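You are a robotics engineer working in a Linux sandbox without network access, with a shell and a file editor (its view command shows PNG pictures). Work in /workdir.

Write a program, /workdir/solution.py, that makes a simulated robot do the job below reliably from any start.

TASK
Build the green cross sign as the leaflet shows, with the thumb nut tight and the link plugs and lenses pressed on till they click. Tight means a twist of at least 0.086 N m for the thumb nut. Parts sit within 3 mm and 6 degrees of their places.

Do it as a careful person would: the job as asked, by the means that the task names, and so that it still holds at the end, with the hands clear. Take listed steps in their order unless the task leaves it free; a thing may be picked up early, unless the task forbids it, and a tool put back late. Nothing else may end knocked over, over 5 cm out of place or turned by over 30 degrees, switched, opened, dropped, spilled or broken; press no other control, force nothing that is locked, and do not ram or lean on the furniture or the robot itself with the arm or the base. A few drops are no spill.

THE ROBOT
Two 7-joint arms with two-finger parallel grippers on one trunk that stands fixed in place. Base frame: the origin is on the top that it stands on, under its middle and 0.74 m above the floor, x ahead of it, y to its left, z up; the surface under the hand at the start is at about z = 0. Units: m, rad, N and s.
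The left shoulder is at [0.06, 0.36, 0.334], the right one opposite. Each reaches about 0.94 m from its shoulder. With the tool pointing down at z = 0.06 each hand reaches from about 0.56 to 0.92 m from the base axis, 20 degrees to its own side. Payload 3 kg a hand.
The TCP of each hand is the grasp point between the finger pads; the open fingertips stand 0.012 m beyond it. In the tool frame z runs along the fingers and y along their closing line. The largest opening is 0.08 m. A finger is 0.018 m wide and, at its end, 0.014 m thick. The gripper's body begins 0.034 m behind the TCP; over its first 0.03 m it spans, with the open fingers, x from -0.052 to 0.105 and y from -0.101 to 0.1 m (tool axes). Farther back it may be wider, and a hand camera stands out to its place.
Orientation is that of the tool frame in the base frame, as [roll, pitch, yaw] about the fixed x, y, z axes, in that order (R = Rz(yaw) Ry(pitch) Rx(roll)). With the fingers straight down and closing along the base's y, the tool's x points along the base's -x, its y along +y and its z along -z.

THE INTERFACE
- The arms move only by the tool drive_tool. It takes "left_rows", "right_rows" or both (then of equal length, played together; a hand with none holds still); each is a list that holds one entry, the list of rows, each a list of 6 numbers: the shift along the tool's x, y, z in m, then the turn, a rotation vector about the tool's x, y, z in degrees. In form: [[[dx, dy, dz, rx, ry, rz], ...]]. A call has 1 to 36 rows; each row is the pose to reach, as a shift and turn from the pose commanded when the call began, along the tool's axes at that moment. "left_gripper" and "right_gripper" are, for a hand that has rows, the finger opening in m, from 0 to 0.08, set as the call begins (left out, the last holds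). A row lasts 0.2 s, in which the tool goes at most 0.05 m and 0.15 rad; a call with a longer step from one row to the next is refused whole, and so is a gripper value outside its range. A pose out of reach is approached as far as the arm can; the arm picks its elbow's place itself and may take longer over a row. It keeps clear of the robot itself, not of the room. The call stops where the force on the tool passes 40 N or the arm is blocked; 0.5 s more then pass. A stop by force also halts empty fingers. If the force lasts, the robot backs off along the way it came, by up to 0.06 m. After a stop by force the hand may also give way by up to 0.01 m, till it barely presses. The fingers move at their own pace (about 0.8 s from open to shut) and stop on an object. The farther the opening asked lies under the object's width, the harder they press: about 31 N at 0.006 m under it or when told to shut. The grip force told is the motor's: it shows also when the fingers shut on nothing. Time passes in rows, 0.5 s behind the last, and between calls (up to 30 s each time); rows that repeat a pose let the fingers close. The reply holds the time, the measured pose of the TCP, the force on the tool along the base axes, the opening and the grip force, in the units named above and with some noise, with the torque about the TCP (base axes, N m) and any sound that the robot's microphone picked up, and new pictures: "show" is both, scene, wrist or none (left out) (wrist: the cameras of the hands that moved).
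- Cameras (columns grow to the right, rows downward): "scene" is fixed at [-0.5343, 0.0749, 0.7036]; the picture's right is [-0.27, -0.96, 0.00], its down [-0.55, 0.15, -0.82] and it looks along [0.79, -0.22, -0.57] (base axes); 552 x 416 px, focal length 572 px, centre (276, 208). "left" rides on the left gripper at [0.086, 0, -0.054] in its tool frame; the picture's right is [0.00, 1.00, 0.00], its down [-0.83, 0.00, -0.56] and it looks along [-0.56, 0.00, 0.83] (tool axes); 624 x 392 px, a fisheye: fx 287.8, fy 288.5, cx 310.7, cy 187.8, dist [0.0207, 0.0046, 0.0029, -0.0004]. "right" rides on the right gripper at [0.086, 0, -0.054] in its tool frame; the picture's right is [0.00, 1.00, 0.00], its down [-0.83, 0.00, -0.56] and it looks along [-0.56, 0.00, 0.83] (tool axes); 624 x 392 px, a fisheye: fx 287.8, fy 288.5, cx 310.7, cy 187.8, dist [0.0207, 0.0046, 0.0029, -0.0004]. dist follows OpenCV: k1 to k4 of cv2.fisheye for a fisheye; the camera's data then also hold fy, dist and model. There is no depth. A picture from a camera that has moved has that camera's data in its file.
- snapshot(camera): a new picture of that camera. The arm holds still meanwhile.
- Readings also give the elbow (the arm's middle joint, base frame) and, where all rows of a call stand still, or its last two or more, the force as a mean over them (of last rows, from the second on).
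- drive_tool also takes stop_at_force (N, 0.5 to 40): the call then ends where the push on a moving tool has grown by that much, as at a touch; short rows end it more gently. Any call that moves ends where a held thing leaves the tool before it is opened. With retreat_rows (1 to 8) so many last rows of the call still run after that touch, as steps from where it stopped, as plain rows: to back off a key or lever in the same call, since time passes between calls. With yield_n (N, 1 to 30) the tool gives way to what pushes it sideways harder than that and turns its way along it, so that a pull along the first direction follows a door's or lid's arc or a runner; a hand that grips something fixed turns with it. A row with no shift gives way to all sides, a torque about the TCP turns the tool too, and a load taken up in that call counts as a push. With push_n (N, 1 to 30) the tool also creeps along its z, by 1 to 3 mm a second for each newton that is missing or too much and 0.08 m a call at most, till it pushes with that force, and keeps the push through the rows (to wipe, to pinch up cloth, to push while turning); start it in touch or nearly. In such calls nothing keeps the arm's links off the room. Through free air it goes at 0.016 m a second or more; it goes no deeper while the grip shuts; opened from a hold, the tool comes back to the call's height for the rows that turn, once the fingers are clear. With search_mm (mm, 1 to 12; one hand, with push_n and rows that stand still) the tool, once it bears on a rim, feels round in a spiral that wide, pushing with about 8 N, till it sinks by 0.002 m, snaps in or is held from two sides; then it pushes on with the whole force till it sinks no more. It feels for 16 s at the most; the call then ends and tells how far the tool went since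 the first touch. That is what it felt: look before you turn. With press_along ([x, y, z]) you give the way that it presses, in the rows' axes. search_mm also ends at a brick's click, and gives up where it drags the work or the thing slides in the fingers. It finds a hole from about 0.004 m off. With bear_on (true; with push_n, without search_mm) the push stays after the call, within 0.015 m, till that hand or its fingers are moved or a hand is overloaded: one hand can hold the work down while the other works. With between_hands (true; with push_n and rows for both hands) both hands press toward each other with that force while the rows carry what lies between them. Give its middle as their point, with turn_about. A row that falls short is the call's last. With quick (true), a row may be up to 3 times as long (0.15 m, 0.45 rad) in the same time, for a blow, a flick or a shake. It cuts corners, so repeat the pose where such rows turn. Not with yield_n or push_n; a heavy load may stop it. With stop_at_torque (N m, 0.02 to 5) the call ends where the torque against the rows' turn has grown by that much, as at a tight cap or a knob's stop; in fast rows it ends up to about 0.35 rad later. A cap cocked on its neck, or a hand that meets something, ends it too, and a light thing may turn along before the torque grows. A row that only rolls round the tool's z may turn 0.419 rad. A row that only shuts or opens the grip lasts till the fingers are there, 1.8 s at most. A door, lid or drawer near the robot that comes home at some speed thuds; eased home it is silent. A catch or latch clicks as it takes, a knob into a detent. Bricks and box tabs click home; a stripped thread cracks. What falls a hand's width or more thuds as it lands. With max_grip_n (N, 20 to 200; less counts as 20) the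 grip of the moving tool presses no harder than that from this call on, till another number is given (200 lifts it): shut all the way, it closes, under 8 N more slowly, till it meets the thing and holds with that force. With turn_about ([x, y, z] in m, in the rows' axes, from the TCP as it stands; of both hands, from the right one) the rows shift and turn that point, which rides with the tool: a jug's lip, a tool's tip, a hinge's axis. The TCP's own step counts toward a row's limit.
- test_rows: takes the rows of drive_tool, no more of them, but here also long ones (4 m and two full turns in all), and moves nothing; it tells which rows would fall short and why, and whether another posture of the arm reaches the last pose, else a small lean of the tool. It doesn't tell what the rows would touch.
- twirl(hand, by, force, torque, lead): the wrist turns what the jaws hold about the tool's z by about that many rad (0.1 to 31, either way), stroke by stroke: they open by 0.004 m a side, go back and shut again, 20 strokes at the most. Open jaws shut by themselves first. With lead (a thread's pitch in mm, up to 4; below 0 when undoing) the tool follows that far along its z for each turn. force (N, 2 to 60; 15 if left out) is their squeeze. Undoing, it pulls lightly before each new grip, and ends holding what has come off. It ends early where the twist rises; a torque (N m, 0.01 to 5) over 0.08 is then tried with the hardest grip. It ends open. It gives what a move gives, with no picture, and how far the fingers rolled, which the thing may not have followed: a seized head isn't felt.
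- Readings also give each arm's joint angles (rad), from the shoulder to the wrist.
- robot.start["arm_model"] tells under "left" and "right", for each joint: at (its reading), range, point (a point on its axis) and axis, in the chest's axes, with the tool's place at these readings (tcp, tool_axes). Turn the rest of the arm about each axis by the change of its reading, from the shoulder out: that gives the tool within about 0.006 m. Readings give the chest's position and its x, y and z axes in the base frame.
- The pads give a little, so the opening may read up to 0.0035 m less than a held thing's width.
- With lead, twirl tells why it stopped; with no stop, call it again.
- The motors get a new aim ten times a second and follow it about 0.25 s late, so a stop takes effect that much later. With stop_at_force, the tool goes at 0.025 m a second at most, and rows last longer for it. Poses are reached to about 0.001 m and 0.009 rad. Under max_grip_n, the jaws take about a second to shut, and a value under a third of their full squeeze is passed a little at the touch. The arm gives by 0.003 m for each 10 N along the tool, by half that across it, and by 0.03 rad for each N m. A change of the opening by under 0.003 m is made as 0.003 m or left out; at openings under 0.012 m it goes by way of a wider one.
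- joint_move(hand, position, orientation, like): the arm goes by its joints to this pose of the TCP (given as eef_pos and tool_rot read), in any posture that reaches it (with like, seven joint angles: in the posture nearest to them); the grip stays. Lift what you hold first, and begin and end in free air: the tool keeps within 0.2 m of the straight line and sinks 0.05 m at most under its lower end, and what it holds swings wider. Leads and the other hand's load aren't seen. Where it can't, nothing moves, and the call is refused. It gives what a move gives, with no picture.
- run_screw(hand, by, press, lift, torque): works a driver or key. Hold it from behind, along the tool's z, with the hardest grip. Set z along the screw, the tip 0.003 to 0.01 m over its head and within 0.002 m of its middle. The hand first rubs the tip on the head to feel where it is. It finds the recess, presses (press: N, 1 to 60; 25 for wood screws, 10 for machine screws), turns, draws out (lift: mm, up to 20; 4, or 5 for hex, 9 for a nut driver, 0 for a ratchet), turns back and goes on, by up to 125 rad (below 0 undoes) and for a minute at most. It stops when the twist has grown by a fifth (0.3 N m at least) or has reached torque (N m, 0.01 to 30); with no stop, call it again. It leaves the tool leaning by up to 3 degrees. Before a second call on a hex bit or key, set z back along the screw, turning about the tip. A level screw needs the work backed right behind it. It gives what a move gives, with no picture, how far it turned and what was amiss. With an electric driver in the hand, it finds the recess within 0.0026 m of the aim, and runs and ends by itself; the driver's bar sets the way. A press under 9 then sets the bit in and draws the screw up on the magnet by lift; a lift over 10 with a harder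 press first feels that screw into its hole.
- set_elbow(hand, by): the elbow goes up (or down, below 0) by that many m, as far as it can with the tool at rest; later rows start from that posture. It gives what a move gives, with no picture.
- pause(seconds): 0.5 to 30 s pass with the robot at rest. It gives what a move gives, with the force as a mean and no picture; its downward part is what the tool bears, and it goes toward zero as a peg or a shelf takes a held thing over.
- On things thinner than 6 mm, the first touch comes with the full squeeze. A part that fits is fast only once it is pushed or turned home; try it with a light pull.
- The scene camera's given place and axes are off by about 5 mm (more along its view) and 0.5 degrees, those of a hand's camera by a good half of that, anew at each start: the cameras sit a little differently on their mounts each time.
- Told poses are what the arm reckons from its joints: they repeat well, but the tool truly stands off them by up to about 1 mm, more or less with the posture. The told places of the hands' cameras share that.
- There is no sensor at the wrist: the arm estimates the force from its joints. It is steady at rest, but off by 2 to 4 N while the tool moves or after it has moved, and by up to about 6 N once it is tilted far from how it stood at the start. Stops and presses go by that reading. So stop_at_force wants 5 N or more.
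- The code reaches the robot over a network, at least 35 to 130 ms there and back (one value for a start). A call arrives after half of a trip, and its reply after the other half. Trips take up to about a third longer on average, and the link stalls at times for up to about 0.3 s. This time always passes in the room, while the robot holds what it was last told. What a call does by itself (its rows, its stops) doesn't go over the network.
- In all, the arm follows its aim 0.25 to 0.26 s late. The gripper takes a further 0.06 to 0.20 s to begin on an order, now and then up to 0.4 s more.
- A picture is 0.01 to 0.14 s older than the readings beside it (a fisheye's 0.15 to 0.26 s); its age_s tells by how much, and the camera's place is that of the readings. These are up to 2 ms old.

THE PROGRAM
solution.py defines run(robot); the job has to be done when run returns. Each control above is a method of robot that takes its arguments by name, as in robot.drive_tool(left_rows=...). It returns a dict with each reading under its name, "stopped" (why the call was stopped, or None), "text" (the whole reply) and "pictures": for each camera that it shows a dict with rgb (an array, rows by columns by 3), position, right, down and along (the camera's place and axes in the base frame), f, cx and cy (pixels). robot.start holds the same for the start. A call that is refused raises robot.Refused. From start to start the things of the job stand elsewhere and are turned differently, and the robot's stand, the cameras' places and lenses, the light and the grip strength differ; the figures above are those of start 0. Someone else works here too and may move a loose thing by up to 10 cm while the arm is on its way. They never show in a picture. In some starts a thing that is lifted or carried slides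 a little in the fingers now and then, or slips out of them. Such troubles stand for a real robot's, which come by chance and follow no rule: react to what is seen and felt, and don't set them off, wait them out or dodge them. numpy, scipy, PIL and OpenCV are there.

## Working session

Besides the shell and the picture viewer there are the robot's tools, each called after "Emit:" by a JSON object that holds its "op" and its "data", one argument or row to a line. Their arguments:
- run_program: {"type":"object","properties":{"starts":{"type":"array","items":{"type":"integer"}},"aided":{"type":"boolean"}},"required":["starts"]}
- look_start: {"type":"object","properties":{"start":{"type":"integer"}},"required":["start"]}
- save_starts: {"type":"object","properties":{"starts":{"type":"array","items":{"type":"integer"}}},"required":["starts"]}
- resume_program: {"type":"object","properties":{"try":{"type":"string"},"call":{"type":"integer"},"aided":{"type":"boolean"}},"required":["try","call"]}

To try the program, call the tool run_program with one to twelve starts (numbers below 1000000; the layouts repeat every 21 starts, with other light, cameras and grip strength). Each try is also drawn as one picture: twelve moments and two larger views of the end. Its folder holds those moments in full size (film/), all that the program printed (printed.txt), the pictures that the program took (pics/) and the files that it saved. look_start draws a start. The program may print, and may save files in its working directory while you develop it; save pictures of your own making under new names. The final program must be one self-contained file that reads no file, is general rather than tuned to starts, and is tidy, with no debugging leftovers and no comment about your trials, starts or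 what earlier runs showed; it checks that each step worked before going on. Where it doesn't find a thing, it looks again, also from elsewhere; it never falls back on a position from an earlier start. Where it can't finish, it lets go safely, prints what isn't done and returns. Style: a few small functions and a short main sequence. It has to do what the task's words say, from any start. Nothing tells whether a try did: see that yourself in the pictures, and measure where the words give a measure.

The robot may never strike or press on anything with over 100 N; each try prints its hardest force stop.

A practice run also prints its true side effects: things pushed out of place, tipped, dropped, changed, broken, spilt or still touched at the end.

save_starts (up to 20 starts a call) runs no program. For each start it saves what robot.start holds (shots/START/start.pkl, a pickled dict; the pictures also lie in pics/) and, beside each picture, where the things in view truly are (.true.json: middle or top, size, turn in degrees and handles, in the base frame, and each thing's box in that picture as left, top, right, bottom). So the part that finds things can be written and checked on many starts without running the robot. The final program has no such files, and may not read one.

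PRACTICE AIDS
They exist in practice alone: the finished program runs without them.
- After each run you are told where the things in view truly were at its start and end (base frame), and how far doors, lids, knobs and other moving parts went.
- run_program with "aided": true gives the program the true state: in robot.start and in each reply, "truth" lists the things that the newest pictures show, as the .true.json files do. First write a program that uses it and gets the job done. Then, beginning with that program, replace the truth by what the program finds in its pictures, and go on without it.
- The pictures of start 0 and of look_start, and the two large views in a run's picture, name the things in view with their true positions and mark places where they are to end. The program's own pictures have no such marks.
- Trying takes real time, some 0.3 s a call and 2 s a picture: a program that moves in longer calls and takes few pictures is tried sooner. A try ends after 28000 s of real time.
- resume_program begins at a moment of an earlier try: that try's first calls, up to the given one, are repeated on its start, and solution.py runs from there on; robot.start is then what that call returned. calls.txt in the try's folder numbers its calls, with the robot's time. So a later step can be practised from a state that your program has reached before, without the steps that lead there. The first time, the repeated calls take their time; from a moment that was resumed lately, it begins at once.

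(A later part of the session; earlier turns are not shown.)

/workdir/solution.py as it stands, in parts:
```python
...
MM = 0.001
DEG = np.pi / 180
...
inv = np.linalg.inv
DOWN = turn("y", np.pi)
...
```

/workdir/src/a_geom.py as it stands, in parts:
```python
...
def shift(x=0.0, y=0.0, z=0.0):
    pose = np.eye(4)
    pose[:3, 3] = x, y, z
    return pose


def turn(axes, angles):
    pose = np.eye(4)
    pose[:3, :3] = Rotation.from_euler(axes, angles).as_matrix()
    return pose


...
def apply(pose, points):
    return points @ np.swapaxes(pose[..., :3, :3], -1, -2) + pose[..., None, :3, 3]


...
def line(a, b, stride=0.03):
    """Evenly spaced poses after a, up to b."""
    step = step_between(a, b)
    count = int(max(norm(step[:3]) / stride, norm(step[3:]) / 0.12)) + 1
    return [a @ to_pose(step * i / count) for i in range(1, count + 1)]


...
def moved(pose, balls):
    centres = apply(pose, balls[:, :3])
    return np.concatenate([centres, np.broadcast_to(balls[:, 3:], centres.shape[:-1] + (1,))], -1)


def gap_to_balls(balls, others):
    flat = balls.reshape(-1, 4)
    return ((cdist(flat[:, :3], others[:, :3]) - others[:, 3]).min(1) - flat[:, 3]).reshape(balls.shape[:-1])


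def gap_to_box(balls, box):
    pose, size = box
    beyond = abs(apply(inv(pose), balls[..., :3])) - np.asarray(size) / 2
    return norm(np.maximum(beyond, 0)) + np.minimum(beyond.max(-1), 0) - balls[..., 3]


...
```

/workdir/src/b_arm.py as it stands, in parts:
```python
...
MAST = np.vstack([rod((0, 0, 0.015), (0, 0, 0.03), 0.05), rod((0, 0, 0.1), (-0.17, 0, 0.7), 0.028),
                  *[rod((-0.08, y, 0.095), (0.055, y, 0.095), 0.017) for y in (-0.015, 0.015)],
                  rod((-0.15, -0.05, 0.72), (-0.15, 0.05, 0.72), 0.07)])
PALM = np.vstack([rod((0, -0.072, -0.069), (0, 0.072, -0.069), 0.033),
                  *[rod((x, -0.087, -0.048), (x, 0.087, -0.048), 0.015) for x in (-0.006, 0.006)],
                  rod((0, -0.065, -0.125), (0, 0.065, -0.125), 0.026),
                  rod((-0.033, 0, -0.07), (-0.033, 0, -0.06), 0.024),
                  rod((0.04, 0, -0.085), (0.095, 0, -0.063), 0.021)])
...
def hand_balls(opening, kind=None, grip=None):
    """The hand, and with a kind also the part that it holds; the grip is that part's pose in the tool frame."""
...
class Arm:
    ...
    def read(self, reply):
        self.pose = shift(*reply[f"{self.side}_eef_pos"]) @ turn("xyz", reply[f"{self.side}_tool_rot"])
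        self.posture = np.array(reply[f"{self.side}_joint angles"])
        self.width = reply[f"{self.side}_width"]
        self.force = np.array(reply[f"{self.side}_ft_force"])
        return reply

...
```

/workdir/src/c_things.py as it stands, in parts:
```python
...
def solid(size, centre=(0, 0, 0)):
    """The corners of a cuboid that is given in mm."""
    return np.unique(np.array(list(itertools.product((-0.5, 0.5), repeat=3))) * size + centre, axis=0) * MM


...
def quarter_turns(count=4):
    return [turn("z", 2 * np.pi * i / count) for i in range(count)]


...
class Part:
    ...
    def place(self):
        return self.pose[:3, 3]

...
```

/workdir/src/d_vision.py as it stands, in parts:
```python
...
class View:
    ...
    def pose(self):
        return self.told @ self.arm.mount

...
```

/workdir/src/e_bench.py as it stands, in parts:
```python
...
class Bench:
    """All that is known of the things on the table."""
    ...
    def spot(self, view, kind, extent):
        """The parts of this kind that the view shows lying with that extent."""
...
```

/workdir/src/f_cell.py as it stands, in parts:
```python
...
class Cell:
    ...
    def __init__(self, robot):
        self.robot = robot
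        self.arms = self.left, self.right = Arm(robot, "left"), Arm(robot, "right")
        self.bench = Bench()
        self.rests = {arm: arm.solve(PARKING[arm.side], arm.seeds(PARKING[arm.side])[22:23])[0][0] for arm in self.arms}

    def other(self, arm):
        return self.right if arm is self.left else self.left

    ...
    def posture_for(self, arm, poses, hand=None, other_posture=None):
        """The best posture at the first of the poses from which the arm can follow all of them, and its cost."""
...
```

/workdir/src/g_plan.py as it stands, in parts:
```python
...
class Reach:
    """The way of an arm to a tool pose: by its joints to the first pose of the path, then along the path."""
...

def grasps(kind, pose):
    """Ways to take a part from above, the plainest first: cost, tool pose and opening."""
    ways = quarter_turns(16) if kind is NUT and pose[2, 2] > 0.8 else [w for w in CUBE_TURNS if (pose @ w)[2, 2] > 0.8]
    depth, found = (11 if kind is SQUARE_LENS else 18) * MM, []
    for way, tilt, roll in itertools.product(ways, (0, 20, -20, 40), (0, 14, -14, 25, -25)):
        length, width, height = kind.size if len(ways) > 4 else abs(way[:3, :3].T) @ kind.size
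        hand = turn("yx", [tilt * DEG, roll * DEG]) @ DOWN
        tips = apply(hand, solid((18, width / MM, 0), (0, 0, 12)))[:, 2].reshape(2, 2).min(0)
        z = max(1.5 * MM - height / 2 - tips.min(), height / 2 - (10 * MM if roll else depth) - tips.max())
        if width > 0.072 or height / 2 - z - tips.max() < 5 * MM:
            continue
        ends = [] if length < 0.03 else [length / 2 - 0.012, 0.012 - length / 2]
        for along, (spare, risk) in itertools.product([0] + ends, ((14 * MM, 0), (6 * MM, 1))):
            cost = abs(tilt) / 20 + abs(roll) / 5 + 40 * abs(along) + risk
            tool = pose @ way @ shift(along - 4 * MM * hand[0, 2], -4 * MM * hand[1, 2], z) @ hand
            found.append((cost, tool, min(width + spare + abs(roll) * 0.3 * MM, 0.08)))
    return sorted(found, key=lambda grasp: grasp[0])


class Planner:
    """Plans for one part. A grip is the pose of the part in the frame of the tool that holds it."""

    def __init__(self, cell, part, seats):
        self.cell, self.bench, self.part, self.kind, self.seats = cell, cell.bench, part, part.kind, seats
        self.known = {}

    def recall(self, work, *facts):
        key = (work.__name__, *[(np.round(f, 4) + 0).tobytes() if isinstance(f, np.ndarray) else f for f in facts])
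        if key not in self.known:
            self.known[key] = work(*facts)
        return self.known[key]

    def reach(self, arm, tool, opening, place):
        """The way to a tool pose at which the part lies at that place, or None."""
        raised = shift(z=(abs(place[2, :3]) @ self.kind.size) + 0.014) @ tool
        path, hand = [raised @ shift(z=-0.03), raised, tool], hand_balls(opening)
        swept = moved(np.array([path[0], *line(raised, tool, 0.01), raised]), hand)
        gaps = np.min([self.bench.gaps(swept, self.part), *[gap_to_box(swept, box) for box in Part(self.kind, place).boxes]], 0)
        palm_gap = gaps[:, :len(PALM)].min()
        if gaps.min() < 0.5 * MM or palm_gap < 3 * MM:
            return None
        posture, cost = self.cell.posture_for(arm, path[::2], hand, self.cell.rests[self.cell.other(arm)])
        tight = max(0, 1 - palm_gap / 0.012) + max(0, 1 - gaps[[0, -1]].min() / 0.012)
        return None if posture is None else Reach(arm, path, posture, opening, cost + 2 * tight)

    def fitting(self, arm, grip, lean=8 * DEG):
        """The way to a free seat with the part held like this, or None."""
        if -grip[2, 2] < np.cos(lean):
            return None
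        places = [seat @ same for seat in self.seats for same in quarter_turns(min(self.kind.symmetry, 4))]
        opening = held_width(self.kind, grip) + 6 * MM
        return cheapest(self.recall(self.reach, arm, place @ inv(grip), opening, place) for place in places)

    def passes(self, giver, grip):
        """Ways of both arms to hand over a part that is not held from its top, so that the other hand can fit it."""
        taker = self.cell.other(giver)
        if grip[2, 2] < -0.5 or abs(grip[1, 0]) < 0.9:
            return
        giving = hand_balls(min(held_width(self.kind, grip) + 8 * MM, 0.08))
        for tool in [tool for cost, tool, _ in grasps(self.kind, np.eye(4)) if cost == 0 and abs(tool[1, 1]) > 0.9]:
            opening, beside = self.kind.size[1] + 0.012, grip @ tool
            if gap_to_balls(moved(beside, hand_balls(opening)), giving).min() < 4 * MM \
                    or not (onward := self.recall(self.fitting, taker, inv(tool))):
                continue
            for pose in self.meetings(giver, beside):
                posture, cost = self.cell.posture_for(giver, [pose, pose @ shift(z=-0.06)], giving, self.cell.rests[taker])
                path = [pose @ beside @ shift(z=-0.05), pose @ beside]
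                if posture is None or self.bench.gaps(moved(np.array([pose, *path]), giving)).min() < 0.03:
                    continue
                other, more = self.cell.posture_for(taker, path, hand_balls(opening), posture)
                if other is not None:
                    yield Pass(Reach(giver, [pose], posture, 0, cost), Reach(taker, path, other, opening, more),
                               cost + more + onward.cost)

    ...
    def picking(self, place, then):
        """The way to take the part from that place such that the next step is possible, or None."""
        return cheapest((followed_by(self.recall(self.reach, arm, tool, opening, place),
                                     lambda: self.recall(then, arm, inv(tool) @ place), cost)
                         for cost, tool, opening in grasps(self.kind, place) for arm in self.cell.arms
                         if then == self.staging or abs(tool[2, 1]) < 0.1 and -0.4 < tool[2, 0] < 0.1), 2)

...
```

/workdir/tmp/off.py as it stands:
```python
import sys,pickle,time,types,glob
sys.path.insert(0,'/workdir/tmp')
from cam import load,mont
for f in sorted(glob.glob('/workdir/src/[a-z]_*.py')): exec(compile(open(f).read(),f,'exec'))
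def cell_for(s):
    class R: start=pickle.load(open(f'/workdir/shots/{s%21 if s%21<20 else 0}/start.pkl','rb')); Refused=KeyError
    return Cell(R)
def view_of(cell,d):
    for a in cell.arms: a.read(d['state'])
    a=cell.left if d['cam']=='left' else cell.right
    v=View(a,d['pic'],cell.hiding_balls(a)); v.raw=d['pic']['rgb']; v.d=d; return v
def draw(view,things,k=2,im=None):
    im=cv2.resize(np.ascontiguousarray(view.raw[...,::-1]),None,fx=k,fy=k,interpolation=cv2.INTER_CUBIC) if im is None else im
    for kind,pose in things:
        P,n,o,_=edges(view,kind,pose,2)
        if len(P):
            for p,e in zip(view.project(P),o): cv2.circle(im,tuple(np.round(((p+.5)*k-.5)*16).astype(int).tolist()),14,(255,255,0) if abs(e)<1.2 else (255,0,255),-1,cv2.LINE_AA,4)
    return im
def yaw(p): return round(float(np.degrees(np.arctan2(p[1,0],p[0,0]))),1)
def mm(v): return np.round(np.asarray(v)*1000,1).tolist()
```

View /workdir/tmp/a.png

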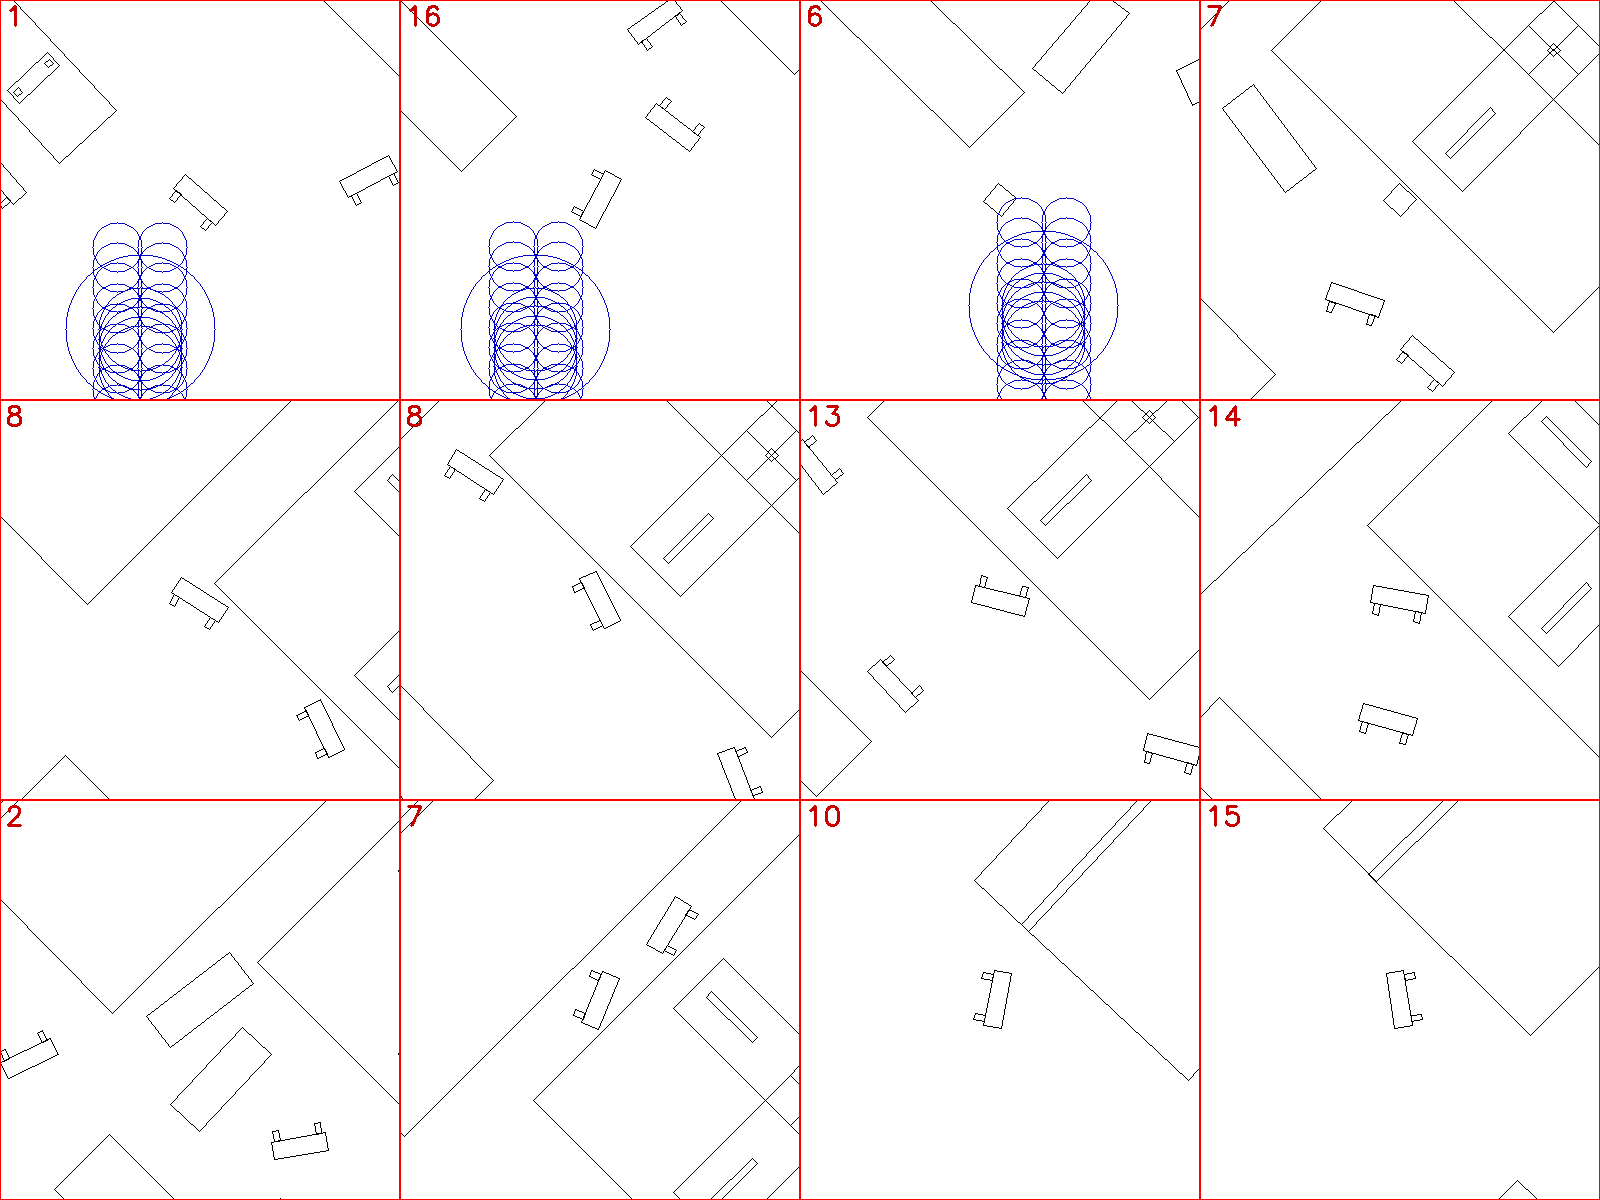

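```bash
cd /workdir && python3 - <<'E'
p='/workdir/src/g_plan.py'; s=open(p).read()
a=s.index("def grasps("); b=s.index("class Planner")
s=s[:a]+'''def grasps(kind, pose, square):
    """Ways to take a part from above, the plainest first: cost, tool pose and opening.

    In a square grasp the pads meet two faces flat on. The others serve to get a part out of a tight spot.
    """
    standing_nut = kind is NUT and abs(pose[2, 2]) > 0.8
    ways = [way for way in CUBE_TURNS if (pose @ way)[2, 2] > 0.8]
    ways = [ways[0] @ way for way in quarter_turns(24)] if standing_nut else ways
    lattice = np.stack(np.meshgrid(*[np.linspace(-0.5, 0.5, 15)] * 3), -1).reshape(-1, 3)
    body = np.vstack([apply(box, lattice * size) for box, size in Part(kind, np.eye(4)).boxes])
    angles = itertools.product((0, -20), [0], [0]) if square else \\
        itertools.product((0, 20, -20, 32, 42), (0, 14, -14, 25, -25), [0] if standing_nut else (0, 11, -11, 22, -22))
    end = max(kind.size) / 2 - 0.01
    manners = [(abs(tilt) / 20 + abs(roll) / 6 + abs(skew) / 8 + 0.6 * bool(along) + risk, tilt, roll, skew, along, spare)
               for tilt, roll, skew in angles for along in ([0] if square else [0, 5 * MM, -5 * MM, end, -end])
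               for spare, risk in ((14 * MM, 0), (5 * MM, 1))]
    for (cost, tilt, roll, skew, along, spare), way in itertools.product(sorted(manners), ways):
        length, width, height = kind.size if standing_nut else abs(way[:3, :3].T) @ kind.size
        hand = turn("yxz", np.array([tilt, roll, skew]) * DEG) @ DOWN
        tips = apply(hand, solid((18, width / MM, 0), (0, 0, 12)))[:, 2].reshape(2, 2).min(0)
        depth = 11 * MM if roll or kind is SQUARE_LENS else 18 * MM
        z = max(1.5 * MM - height / 2 - tips.min(), height / 2 - depth - tips.max())
        astray = abs(along) + width / 2 * abs(np.sin(skew * DEG)) - length / 2
        if width > 0.072 or height / 2 - z - tips.max() < 4 * MM or astray > 4 * MM:
            continue
        tool = way @ shift(along - 4 * MM * hand[0, 2], -4 * MM * hand[1, 2], z) @ hand
        if not standing_nut:
            between = apply(inv(tool), body)
            between = between[(abs(between[:, 0]) < 0.0115) & (between[:, 2] < 0.013), 1]
            tool, width = tool @ shift(y=(between.min() + between.max()) / 2), np.ptp(between)
        yield cost, pose @ tool, min(width + spare, 0.08)


'''+s[b:]
s=s.replace("grasps(self.kind, np.eye(4)) if","grasps(self.kind, np.eye(4), True) if")
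s=s.replace('''in grasps(self.kind, place) for arm in self.cell.arms
                         if then == self.staging or abs(tool[2, 1]) < 0.1 and -0.4 < tool[2, 0] < 0.1), 2)''','''in grasps(self.kind, place, then == self.finishing)
                         for arm in self.cell.arms), 2)''')
a=s.index("    def reach("); b=s.index("    def fitting")
s=s[:a]+'''    def approach(self, tool, opening, place):
        """The hand's path to a tool pose at which the part lies at that place and how tight it is, or None."""
        hand, own = hand_balls(opening), [] if self.kind is NUT else Part(self.kind, place).boxes
        leaning = tool[2, 2] > -0.9
        raised = shift(z=0.015 + (not leaning) * abs(place[2, :3]) @ self.kind.size) @ tool
        path = [raised @ shift(z=-0.045 if leaning else -0.03), raised, tool]
        for poses in [tool], [path[0], *line(tool, raised, 0.01)]:
            swept = moved(np.array(poses), hand)
            gaps = np.min([self.bench.gaps(swept, self.part), gap_to_balls(swept, self.cell.trunk) - 3 * MM,
                           *[gap_to_box(swept, box) for box in own]], 0)
            if gaps.min() < 0.7 * MM or gaps[:, :len(PALM)].min() < 3 * MM:
                return None
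        return path, max(0, 2 - gaps[:, :len(PALM)].min() / 0.008)

    def reach(self, arm, tool, opening, place):
        """The way of this arm to such a tool pose, or None."""
        path, tight = self.recall(self.approach, tool, opening, place) or (None, 0)
        if path:
            posture, cost = self.cell.posture_for(arm, path[::2], hand_balls(opening), self.cell.rests[self.cell.other(arm)])
            return None if posture is None else Reach(arm, path, posture, opening, cost + tight)

'''+s[b:]
open(p,'w').write(s)
p='/workdir/src/f_cell.py'; s=open(p).read()
s=s.replace("        self.bench = Bench()\n","        self.bench, self.trunk = Bench(), np.vstack([MAST, self.left.shapes[0], self.right.shapes[0]])\n")
open(p,'w').write(s)
E
OMP_NUM_THREADS=1 timeout 570 python3 tmp/lay.py
```

```text
0 9s dri:L0 thu:L3 lig:LS3 lig:L2 lig:L1 lig:R1 lin:LS2 lin:Rp3 lin:RS1 lin:LS2 squ:LS2 lon:R2 lon:RS4 lon:L1 lon:R2
1 15s dri:LS4 thu:L0 lig:L1 lig:L1 lig:R1 lig:R2 lin:RS1 lin:R3 lin:Lp4 **FAIL link plug [86.6, -40.3] 48.0** squ:R3 lon:R1 lon:R1 lon:L3 lon:RS7
2 8s dri:L2 thu:L0 lig:LS1 lig:L2 lig:L1 lig:RS2 lin:Lp4 lin:Rp6 lin:RS2 lin:Rp3 squ:R3 lon:LS2 lon:RS2 lon:RS4 lon:R1
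3 10s dri:RS4 thu:L1 lig:L0 lig:L1 lig:R0 lig:L1 lin:LS1 lin:Rp3 lin:RS3 lin:RS2 squ:R2 lon:R1 lon:RS5 lon:L1 lon:RS2
4 9s dri:L1 thu:L0 lig:L1 lig:L1 lig:LS2 lig:R2 lin:Rp4 lin:RS1 lin:RS3 lin:Lp6 squ:R2 lon:R1 lon:RS6 lon:R1 lon:RS1
5 6s dri:L0 thu:LS2 lig:LS2 lig:L2 lig:L2 lig:LS2 lin:Rp4 lin:Lp4 lin:Rp3 squ:R2 lon:LS4 lon:R3 lon:L3 lon:RS2
6 17s dri:R1 **FAIL thumb nut [70.0, 29.0] 141.0** lig:L1 lig:L0 lig:R2 lig:L1 lin:LS1 lin:RS1 lin:LS4 lin:RS3 squ:R3 lon:R1 lon:L3 lon:L2 lon:R1
7 10s dri:R4 thu:L1 lig:R1 lig:L6 lig:R2 lig:L1 lin:LS2 lin:LS2 lin:LS4 lin:Rp5 squ:L2 lon:R1 lon:R3 lon:L2 lon:RS3
8 12s dri:LS2 thu:L1 lig:L2 lig:L1 lig:L1 lig:R1 lin:LS1 lin:LS2 lin:RS2 lin:RS3 squ:LS3 lon:R1 lon:R3 lon:L2 lon:RS4
9 14s dri:LS3 thu:L0 lig:LS3 lig:L1 lig:R1 lig:R2 lin:LS2 lin:LS2 lin:RS2 lin:RS2 squ:LS4 lon:R1 lon:RS5 lon:R2 lon:RS1
10 11s dri:L3 thu:LS4 lig:L1 lig:LS2 lig:L1 lig:L0 lin:Rp3 lin:RS5 lin:Lp5 lin:RS2 squ:R2 lon:LS2 lon:RS4 lon:L1 lon:RS2
11 8s dri:L0 thu:L0 lig:R1 lig:L2 lig:L2 lig:R1 lin:RS1 lin:LS1 lin:LS2 lin:Rp3 squ:R2 lon:R1 lon:LS2 lon:RS3 lon:R2
12 9s dri:LS2 thu:RS2 lig:L1 lig:R0 lig:L1 lig:RS2 lin:RS1 lin:RS2 lin:Rp3 lin:Lp3 squ:R1 lon:LS3 lon:R2 lon:L1 lon:RS1
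13 9s dri:L0 thu:R1 lig:L1 lig:LS2 lig:R1 lig:RS2 lin:Lp3 lin:RS1 lin:LS2 lin:Lp6 squ:RS2 lon:L2 lon:RS6 lon:R2 lon:RS2
14 14s dri:L0 thu:L1 lig:L1 lig:LS2 lig:R2 lig:L3 lin:Rp9 lin:LS4 lin:RS1 lin:Rp5 squ:R2 lon:LS4 lon:R2 lon:L1 lon:RS7
15 11s dri:L2 thu:R1 lig:LS1 lig:LS3 lig:L1 lig:R1 lin:Lp3 lin:RS7 lin:Rp3 lin:R1 squ:R2 lon:L2 lon:RS4 lon:R2 lon:RS0
16 23s dri:LS2 thu:L0 lig:R1 lig:L1 lig:LS2 lig:R1 lin:Lp3 lin:RS2 lin:Lp5 **FAIL link plug [86.4, -43.1] -28.0** squ:R2 lon:LS7 lon:R3 lon:R1 lon:RS1
17 15s dri:L1 thu:L2 lig:L0 lig:L1 lig:LS1 lig:R0 lin:Lp4 lin:LS4 lin:RS1 lin:RS3 squ:LS2 lon:R1 lon:R3 lon:L1 lon:RS2
18 9s dri:L1 thu:L1 lig:L2 lig:L0 lig:LS0 lig:LS1 lin:LS1 lin:LS2 lin:Rp3 lin:Rp3 squ:RS4 lon:RS3 lon:RS1 lon:RS3 lon:RS4
19 8s dri:LS2 lig:LS0 lig:R0 lig:L1 lig:LS2 lin:LS1 lin:Lp3 lin:Lp5 lin:RS1 squ:LS2 lon:R1 lon:RS2 lon:L2 lon:R1
```

```bash
cd /workdir && wc -l src/*.py && cat src/a_geom.py src/b_arm.py src/c_things.py
```

```text
   93 src/a_geom.py
  140 src/b_arm.py
   74 src/c_things.py
  204 src/d_vision.py
   24 src/dev.py
  138 src/e_bench.py
  115 src/f_cell.py
  172 src/g_plan.py
  960 total
"""Builds the green cross sign: driver block, thumb nut, light modules, link plugs, lenses.

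Poses are 4 x 4 matrices in the base frame, lengths in m and angles in rad, unless a name says otherwise.
"""
import itertools
from dataclasses import dataclass, replace

import cv2
import numpy as np
from scipy import ndimage
from scipy.sparse.csgraph import dijkstra
from scipy.spatial.distance import cdist
from scipy.spatial.transform import Rotation

MM = 0.001
DEG = np.pi / 180


class Setback(Exception):
    """A step did not work; it may be tried again."""


# ---------------------------------------------------------------- geometry

def shift(x=0.0, y=0.0, z=0.0):
    pose = np.eye(4)
    pose[:3, 3] = x, y, z
    return pose


def turn(axes, angles):
    pose = np.eye(4)
    pose[:3, :3] = Rotation.from_euler(axes, angles).as_matrix()
    return pose


def to_pose(step):
    """The pose of a shift and a rotation vector."""
    pose = shift(*step[:3])
    pose[:3, :3] = Rotation.from_rotvec(step[3:]).as_matrix()
    return pose


def step_between(a, b):
    """The shift and rotation vector from pose a to pose b, in the axes of a."""
    relative = inv(a) @ b
    return np.r_[relative[:3, 3], Rotation.from_matrix(relative[:3, :3]).as_rotvec()]


def apply(pose, points):
    return points @ np.swapaxes(pose[..., :3, :3], -1, -2) + pose[..., None, :3, 3]


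def norm(vectors):
    return np.sqrt(np.einsum("...i,...i", vectors, vectors))


def unit(vectors):
    return vectors / (norm(vectors)[..., None] + 1e-12)


def line(a, b, stride=0.03):
    """Evenly spaced poses after a, up to b."""
    step = step_between(a, b)
    count = int(max(norm(step[:3]) / stride, norm(step[3:]) / 0.12)) + 1
    return [a @ to_pose(step * i / count) for i in range(1, count + 1)]


def rod(a, b, radius):
    """Balls (x, y, z, radius) that fill a capsule."""
    a, b = np.array(a, float), np.array(b, float)
    count = int(np.ceil(norm(b - a) / radius * 1.2)) + 1
    return np.c_[np.linspace(a, b, count), np.full(count, radius)]


def moved(pose, balls):
    centres = apply(pose, balls[:, :3])
    return np.concatenate([centres, np.broadcast_to(balls[:, 3:], centres.shape[:-1] + (1,))], -1)


def gap_to_balls(balls, others):
    flat = balls.reshape(-1, 4)
    return ((cdist(flat[:, :3], others[:, :3]) - others[:, 3]).min(1) - flat[:, 3]).reshape(balls.shape[:-1])


def gap_to_box(balls, box):
    pose, size = box
    beyond = abs(apply(inv(pose), balls[..., :3])) - np.asarray(size) / 2
    return norm(np.maximum(beyond, 0)) + np.minimum(beyond.max(-1), 0) - balls[..., 3]


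inv = np.linalg.inv
DOWN = turn("y", np.pi)


# ---------------------------------------------------------------- the robot

MAST = np.vstack([rod((0, 0, 0.015), (0, 0, 0.03), 0.05), rod((0, 0, 0.1), (-0.17, 0, 0.7), 0.028),
                  *[rod((-0.08, y, 0.095), (0.055, y, 0.095), 0.017) for y in (-0.015, 0.015)],
                  rod((-0.15, -0.05, 0.72), (-0.15, 0.05, 0.72), 0.07)])
PALM = np.vstack([rod((0, -0.072, -0.069), (0, 0.072, -0.069), 0.033),
                  *[rod((x, -0.087, -0.048), (x, 0.087, -0.048), 0.015) for x in (-0.006, 0.006)],
                  rod((0, -0.065, -0.125), (0, 0.065, -0.125), 0.026),
                  rod((-0.033, 0, -0.07), (-0.033, 0, -0.06), 0.024),
                  rod((0.04, 0, -0.085), (0.095, 0, -0.063), 0.021)])
FINGER = np.vstack([*[rod((-0.006, y, z), (0.006, y, z), 0.0035) for y in (0.0035, 0.011) for z in (0.0085, 0.003, -0.003)],
                    *[rod((-0.005, y, z), (0.005, y, z), 0.0065) for y, z in ((0.009, -0.009), (0.015, -0.016), (0.021, -0.023), (0.021, -0.031))]])


def hand_balls(opening, kind=None, grip=None):
    """The hand, and with a kind also the part that it holds; the grip is that part's pose in the tool frame."""
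    finger = FINGER + [0, opening / 2, 0, 0]
    balls = [PALM, finger, finger * [1, -1, 1, 1]]
    if kind:
        x, y, _ = kind.size / 2 - (radius := kind.size[2] / 2) * 0.8
        balls += [moved(grip, rod((-x, side, 0), (x, side, 0), radius)) for side in (-y, y)]
    return np.vstack(balls)


class Arm:
    """One arm: its kinematics, its latest readings and its controls."""

    def __init__(self, robot, side):
        self.robot, self.side = robot, side
        model, chest = robot.start["arm_model"][side], np.array(robot.start["chest position"])
        self.zero, self.limits = np.array(model["at"]), np.array(model["range"])
        self.points, self.axes = model["point"] + chest, unit(np.array(model["axis"]))
        self.tool = shift(*(model["tcp"] + chest))
        self.tool[:3, :3] = Rotation.from_matrix(np.transpose(model["tool_axes"])).as_matrix()
        self.shapes = self.link_shapes()
        self.mount, self.part, self.grip = np.eye(4), None, None
        self.read(robot.start)
        self.aim = self.pose

    def link_shapes(self):
        """Balls for the foot and the six links before the hand, in the posture of the arm model."""
        shoulder, _, upper, elbow, wrist, _, flange = self.points
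        up, rise, out = np.array([0, 0, 1.0]), unit(upper - shoulder), self.tool[:3, 2]
        fore = self.axes[4] * np.sign(self.axes[4] @ (wrist - elbow))
        a2, a4, a6 = self.axes[1::2]
        rods = [[(shoulder - 0.32 * up, shoulder - 0.32 * up - [0.08, 0, 0], 0.08),
                 (shoulder - 0.26 * up, shoulder - 0.27 * up - [0.06, 0, 0], 0.069),
                 (shoulder - 0.22 * up, shoulder - 0.14 * up, 0.06)],
                [(shoulder - 0.1 * up - 0.03 * a2, shoulder - 0.07 * a2, 0.06),
                 (shoulder - 0.03 * a2, shoulder + 0.03 * a2, 0.06)],
                [(shoulder + 0.07 * a2, shoulder + 0.1 * rise + 0.03 * a2, 0.06),
                 (shoulder + 0.14 * rise, shoulder + 0.23 * rise, 0.06)],
                [(upper - 0.06 * rise + 0.02 * a4, elbow + 0.06 * a4, 0.055),
                 (elbow - 0.02 * a4, elbow + 0.02 * a4, 0.055)],
                [(elbow - 0.06 * a4, wrist - 0.3 * fore - 0.01 * a4, 0.055),
                 (wrist - 0.27 * fore, wrist - 0.21 * fore, 0.056)],
                [(wrist - 0.2 * fore - 0.03 * a6, wrist - 0.13 * fore - 0.08 * a6, 0.04),
                 (wrist - 0.1 * fore - 0.085 * a6, wrist - 0.09 * a6, 0.037), (wrist - 0.08 * a6, wrist, 0.05)],
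                [(flange - 0.035 * out, flange - 0.15 * out, 0.048)]]
        return [np.vstack([rod(*r) for r in link]) for link in rods]

    def links(self, postures):
        """How the foot and each link have moved from the arm model, for each posture."""
        turns = Rotation.from_rotvec(((postures - self.zero)[..., None] * self.axes).reshape(-1, 3))
        turns = turns.as_matrix().reshape(-1, 7, 3, 3)
        frames = np.tile(np.eye(4), (len(turns), 8, 1, 1))
        frames[:, 1:, :3, :3] = turns
        frames[:, 1:, :3, 3] = self.points - (turns @ self.points[..., None])[..., 0]
        for i in range(1, 8):
            frames[:, i] = frames[:, i - 1] @ frames[:, i]
        return frames

    def balls(self, postures, hand=None):
        """For the foot, each link and the hand: its balls in each posture."""
        frames = self.links(postures)
        hand = hand_balls(self.width, self.part and self.part.kind, self.grip) if hand is None else hand
        return [moved(frames[:, i], shape) for i, shape in enumerate(self.shapes + [moved(self.tool, hand)])]

    def jacobian(self, postures):
        frames = self.links(postures)
        tool = frames[:, 7] @ self.tool
        axes = (frames[:, 1:, :3, :3] @ self.axes[..., None])[..., 0]
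        points = (frames[:, 1:, :3, :3] @ self.points[..., None])[..., 0] + frames[:, 1:, :3, 3]
        return tool, np.concatenate([np.cross(axes, tool[:, None, :3, 3] - points), 0.3 * axes], 2)

    def solve(self, pose, postures):
        """The postures next to the given ones that put the tool at the pose, and which of them get there."""
        for attempt in range(25):
            tool, slopes = self.jacobian(postures)
            twist = Rotation.from_matrix(pose[:3, :3] @ np.swapaxes(tool[:, :3, :3], 1, 2)).as_rotvec()
            error = np.c_[pose[:3, 3] - tool[:, :3, 3], 0.3 * twist]
            if abs(error).max() < 1e-4 or attempt > 12 and (norm(error) < 1e-4).sum() > 5:
                break
            damped = np.swapaxes(slopes, 1, 2) @ slopes + 1e-4 * np.eye(6)
            change = (slopes @ np.linalg.solve(damped, error[..., None]))[..., 0]
            change /= np.maximum(1, abs(change).max(1, keepdims=True) / 0.4)
            postures = np.clip(postures + change, *self.limits.T)
        return postures, norm(error) < 0.5 * MM

    def seeds(self, pose):
        """Postures of many kinds from which to solve for the pose."""
        way = pose[:3, 3] - 0.2 * pose[:3, 2] - self.points[0]
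        bearing = np.arctan2(way[1], way[0]) * self.axes[0, 2]
        return np.array([[bearing + swing, 0.4, -swing, 2.3, roll, 0.7, spin] for swing in (-1.3, -0.6, 0, 0.6, 1.3)
                         for roll in (-1.5, 0, 1.5) for spin in (-2.7, -0.8, 1.1)])

    def read(self, reply):
        self.pose = shift(*reply[f"{self.side}_eef_pos"]) @ turn("xyz", reply[f"{self.side}_tool_rot"])
        self.posture = np.array(reply[f"{self.side}_joint angles"])
        self.width = reply[f"{self.side}_width"]
        self.force = np.array(reply[f"{self.side}_ft_force"])
        return reply

    def rows(self, poses):
        rows = [step_between(self.aim, pose) / [1, 1, 1, DEG, DEG, DEG] for pose in poses]
        return {f"{self.side}_rows": [np.array(rows).tolist()]}

    def drive(self, poses, opening=None, **options):
        if opening is not None:
            options[f"{self.side}_gripper"] = float(np.clip(opening, 0, 0.08))
        reply = self.read(self.robot.drive_tool(**self.rows(poses), **options))
        on_course = norm(self.pose[:3, 3] - poses[-1][:3, 3]) < 2 * MM
        self.aim = poses[-1] if on_course and not reply["stopped"] and "push_n" not in options else self.pose
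        return reply

    def move(self, pose, stride=0.03, **options):
        return self.drive(line(self.aim, pose, stride), **options)

    def set_fingers(self, opening, **options):
        return self.drive([self.aim], opening, **options)

    def swing(self, pose, posture):
        angles = Rotation.from_matrix(pose[:3, :3]).as_euler("xyz")
        reply = self.read(self.robot.joint_move(hand=self.side, position=pose[:3, 3].tolist(),
                                                orientation=angles.tolist(), like=posture.tolist()))
        self.aim = self.pose if reply["stopped"] else pose
        if reply["stopped"]:
            raise Setback(f"the {self.side} arm was stopped: {reply['stopped']}")


# ---------------------------------------------------------------- the things

def solid(size, centre=(0, 0, 0)):
    """The corners of a cuboid that is given in mm."""
    return np.unique(np.array(list(itertools.product((-0.5, 0.5), repeat=3))) * size + centre, axis=0) * MM


def disc(diameter, x, y, *heights):
    """Points round a level disc or an upright cylinder that is given in mm."""
    return np.array([(x + diameter / 2 * np.cos(a), y + diameter / 2 * np.sin(a), z)
                     for a in np.arange(16) * np.pi / 8 for z in heights]) * MM


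def quarter_turns(count=4):
    return [turn("z", 2 * np.pi * i / count) for i in range(count)]


def fourfold(tint, points):
    return [(tint, apply(quarter, points)) for quarter in quarter_turns()]


def lens_body(length):
    return "green", np.vstack([solid((length, 54, 39.5), (0, 0, -1.25)), solid((length - 5, 49, 0), (0, 0, 21))])


@dataclass(eq=False)
class Kind:
    """A kind of thing, about its middle: z is up and x points away from the stud once it is fitted."""
    name: str
    size: np.ndarray
    symmetry: int
    shapes: list


@dataclass(eq=False)
class Part:
    kind: Kind
    pose: np.ndarray
    match: float = 1.0
    seen_from: float = np.inf
    fitted: bool = False

    @property
    def place(self):
        return self.pose[:3, 3]

    @property
    def boxes(self):
        pins = [(self.pose @ shift(x, 0, -9.5 * MM), (4 * MM, 4 * MM, 7 * MM)) for x in (-14 * MM, 14 * MM)]
        return [(self.pose, self.kind.size)] + pins * (self.kind is PLUG)


DRIVER = Kind("driver block", np.array([40, 40, 12]) * MM, 4,
              [("black", solid((40, 40, 12))), *fourfold("brass", disc(8, 14.5, 0, 6))])
NUT = Kind("thumb nut", np.array([16, 16, 14]) * MM, 16, [("brass", disc(16, 0, 0, -7, 7)), ("dark", disc(6.4, 0, 0, 7))])
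MODULE = Kind("light module", np.array([70, 26, 12]) * MM, 1,
              [("white", solid((70, 26, 0), (0, 0, 6))), ("red", disc(10, -28, 0, 6)),
               *[("brass", disc(8, x, y, 6.5)) for x in (-1, 16) for y in (-6, 6)]])
PLUG = Kind("link plug", np.array([37, 12, 12]) * MM, 2,
            [("red", solid((37, 12, 12))), *[("brass", disc(3.6, x, 0, -6, -13)) for x in (-14, 14)]])
SQUARE_LENS = Kind("square lens", np.array([54, 54, 42]) * MM, 4,
                   [lens_body(54), *fourfold("gap", solid((0, 18, 31), (-27, 0, -5.5)))])
LONG_LENS = Kind("long lens", np.array([84, 54, 42]) * MM, 1, [lens_body(84), ("gap", solid((0, 18, 31), (-42, 0, -5.5)))])
PLUG_BLOCK = Kind("plug block", np.array([52, 144, 12]) * MM, 2,
                  [("wood", solid((52, 144, 12))), *[("dark", disc(5.6, x, y, 6)) for x in (-14, 14) for y in (-54, -18, 18, 54)]])
BOARD = Kind("base", np.array([266, 266, 12]) * MM, 4,
             [("grey", solid((232, 62, 4), (0, 0, 8))), ("grey", solid((62, 232, 4), (0, 0, 8))),
              *fourfold("dark", disc(8, 114.5, 114.5, 6.3))])
LEAFLET = Kind("leaflet", np.array([420, 4, 297]) * MM, 1, [("white", solid((420, 0, 297), (0, -2, 0)))])
ON_ITS_STAND = shift(z=5 * MM) @ turn("x", -30 * DEG) @ shift(0, 2 * MM, 148.5 * MM)
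KIT = {DRIVER: 1, NUT: 1, MODULE: 4, PLUG: 4, SQUARE_LENS: 1, LONG_LENS: 4}
CUBE_TURNS = [to_pose(np.r_[0, 0, 0, vector]).round() for vector in Rotation.create_group("O").as_rotvec()]
```

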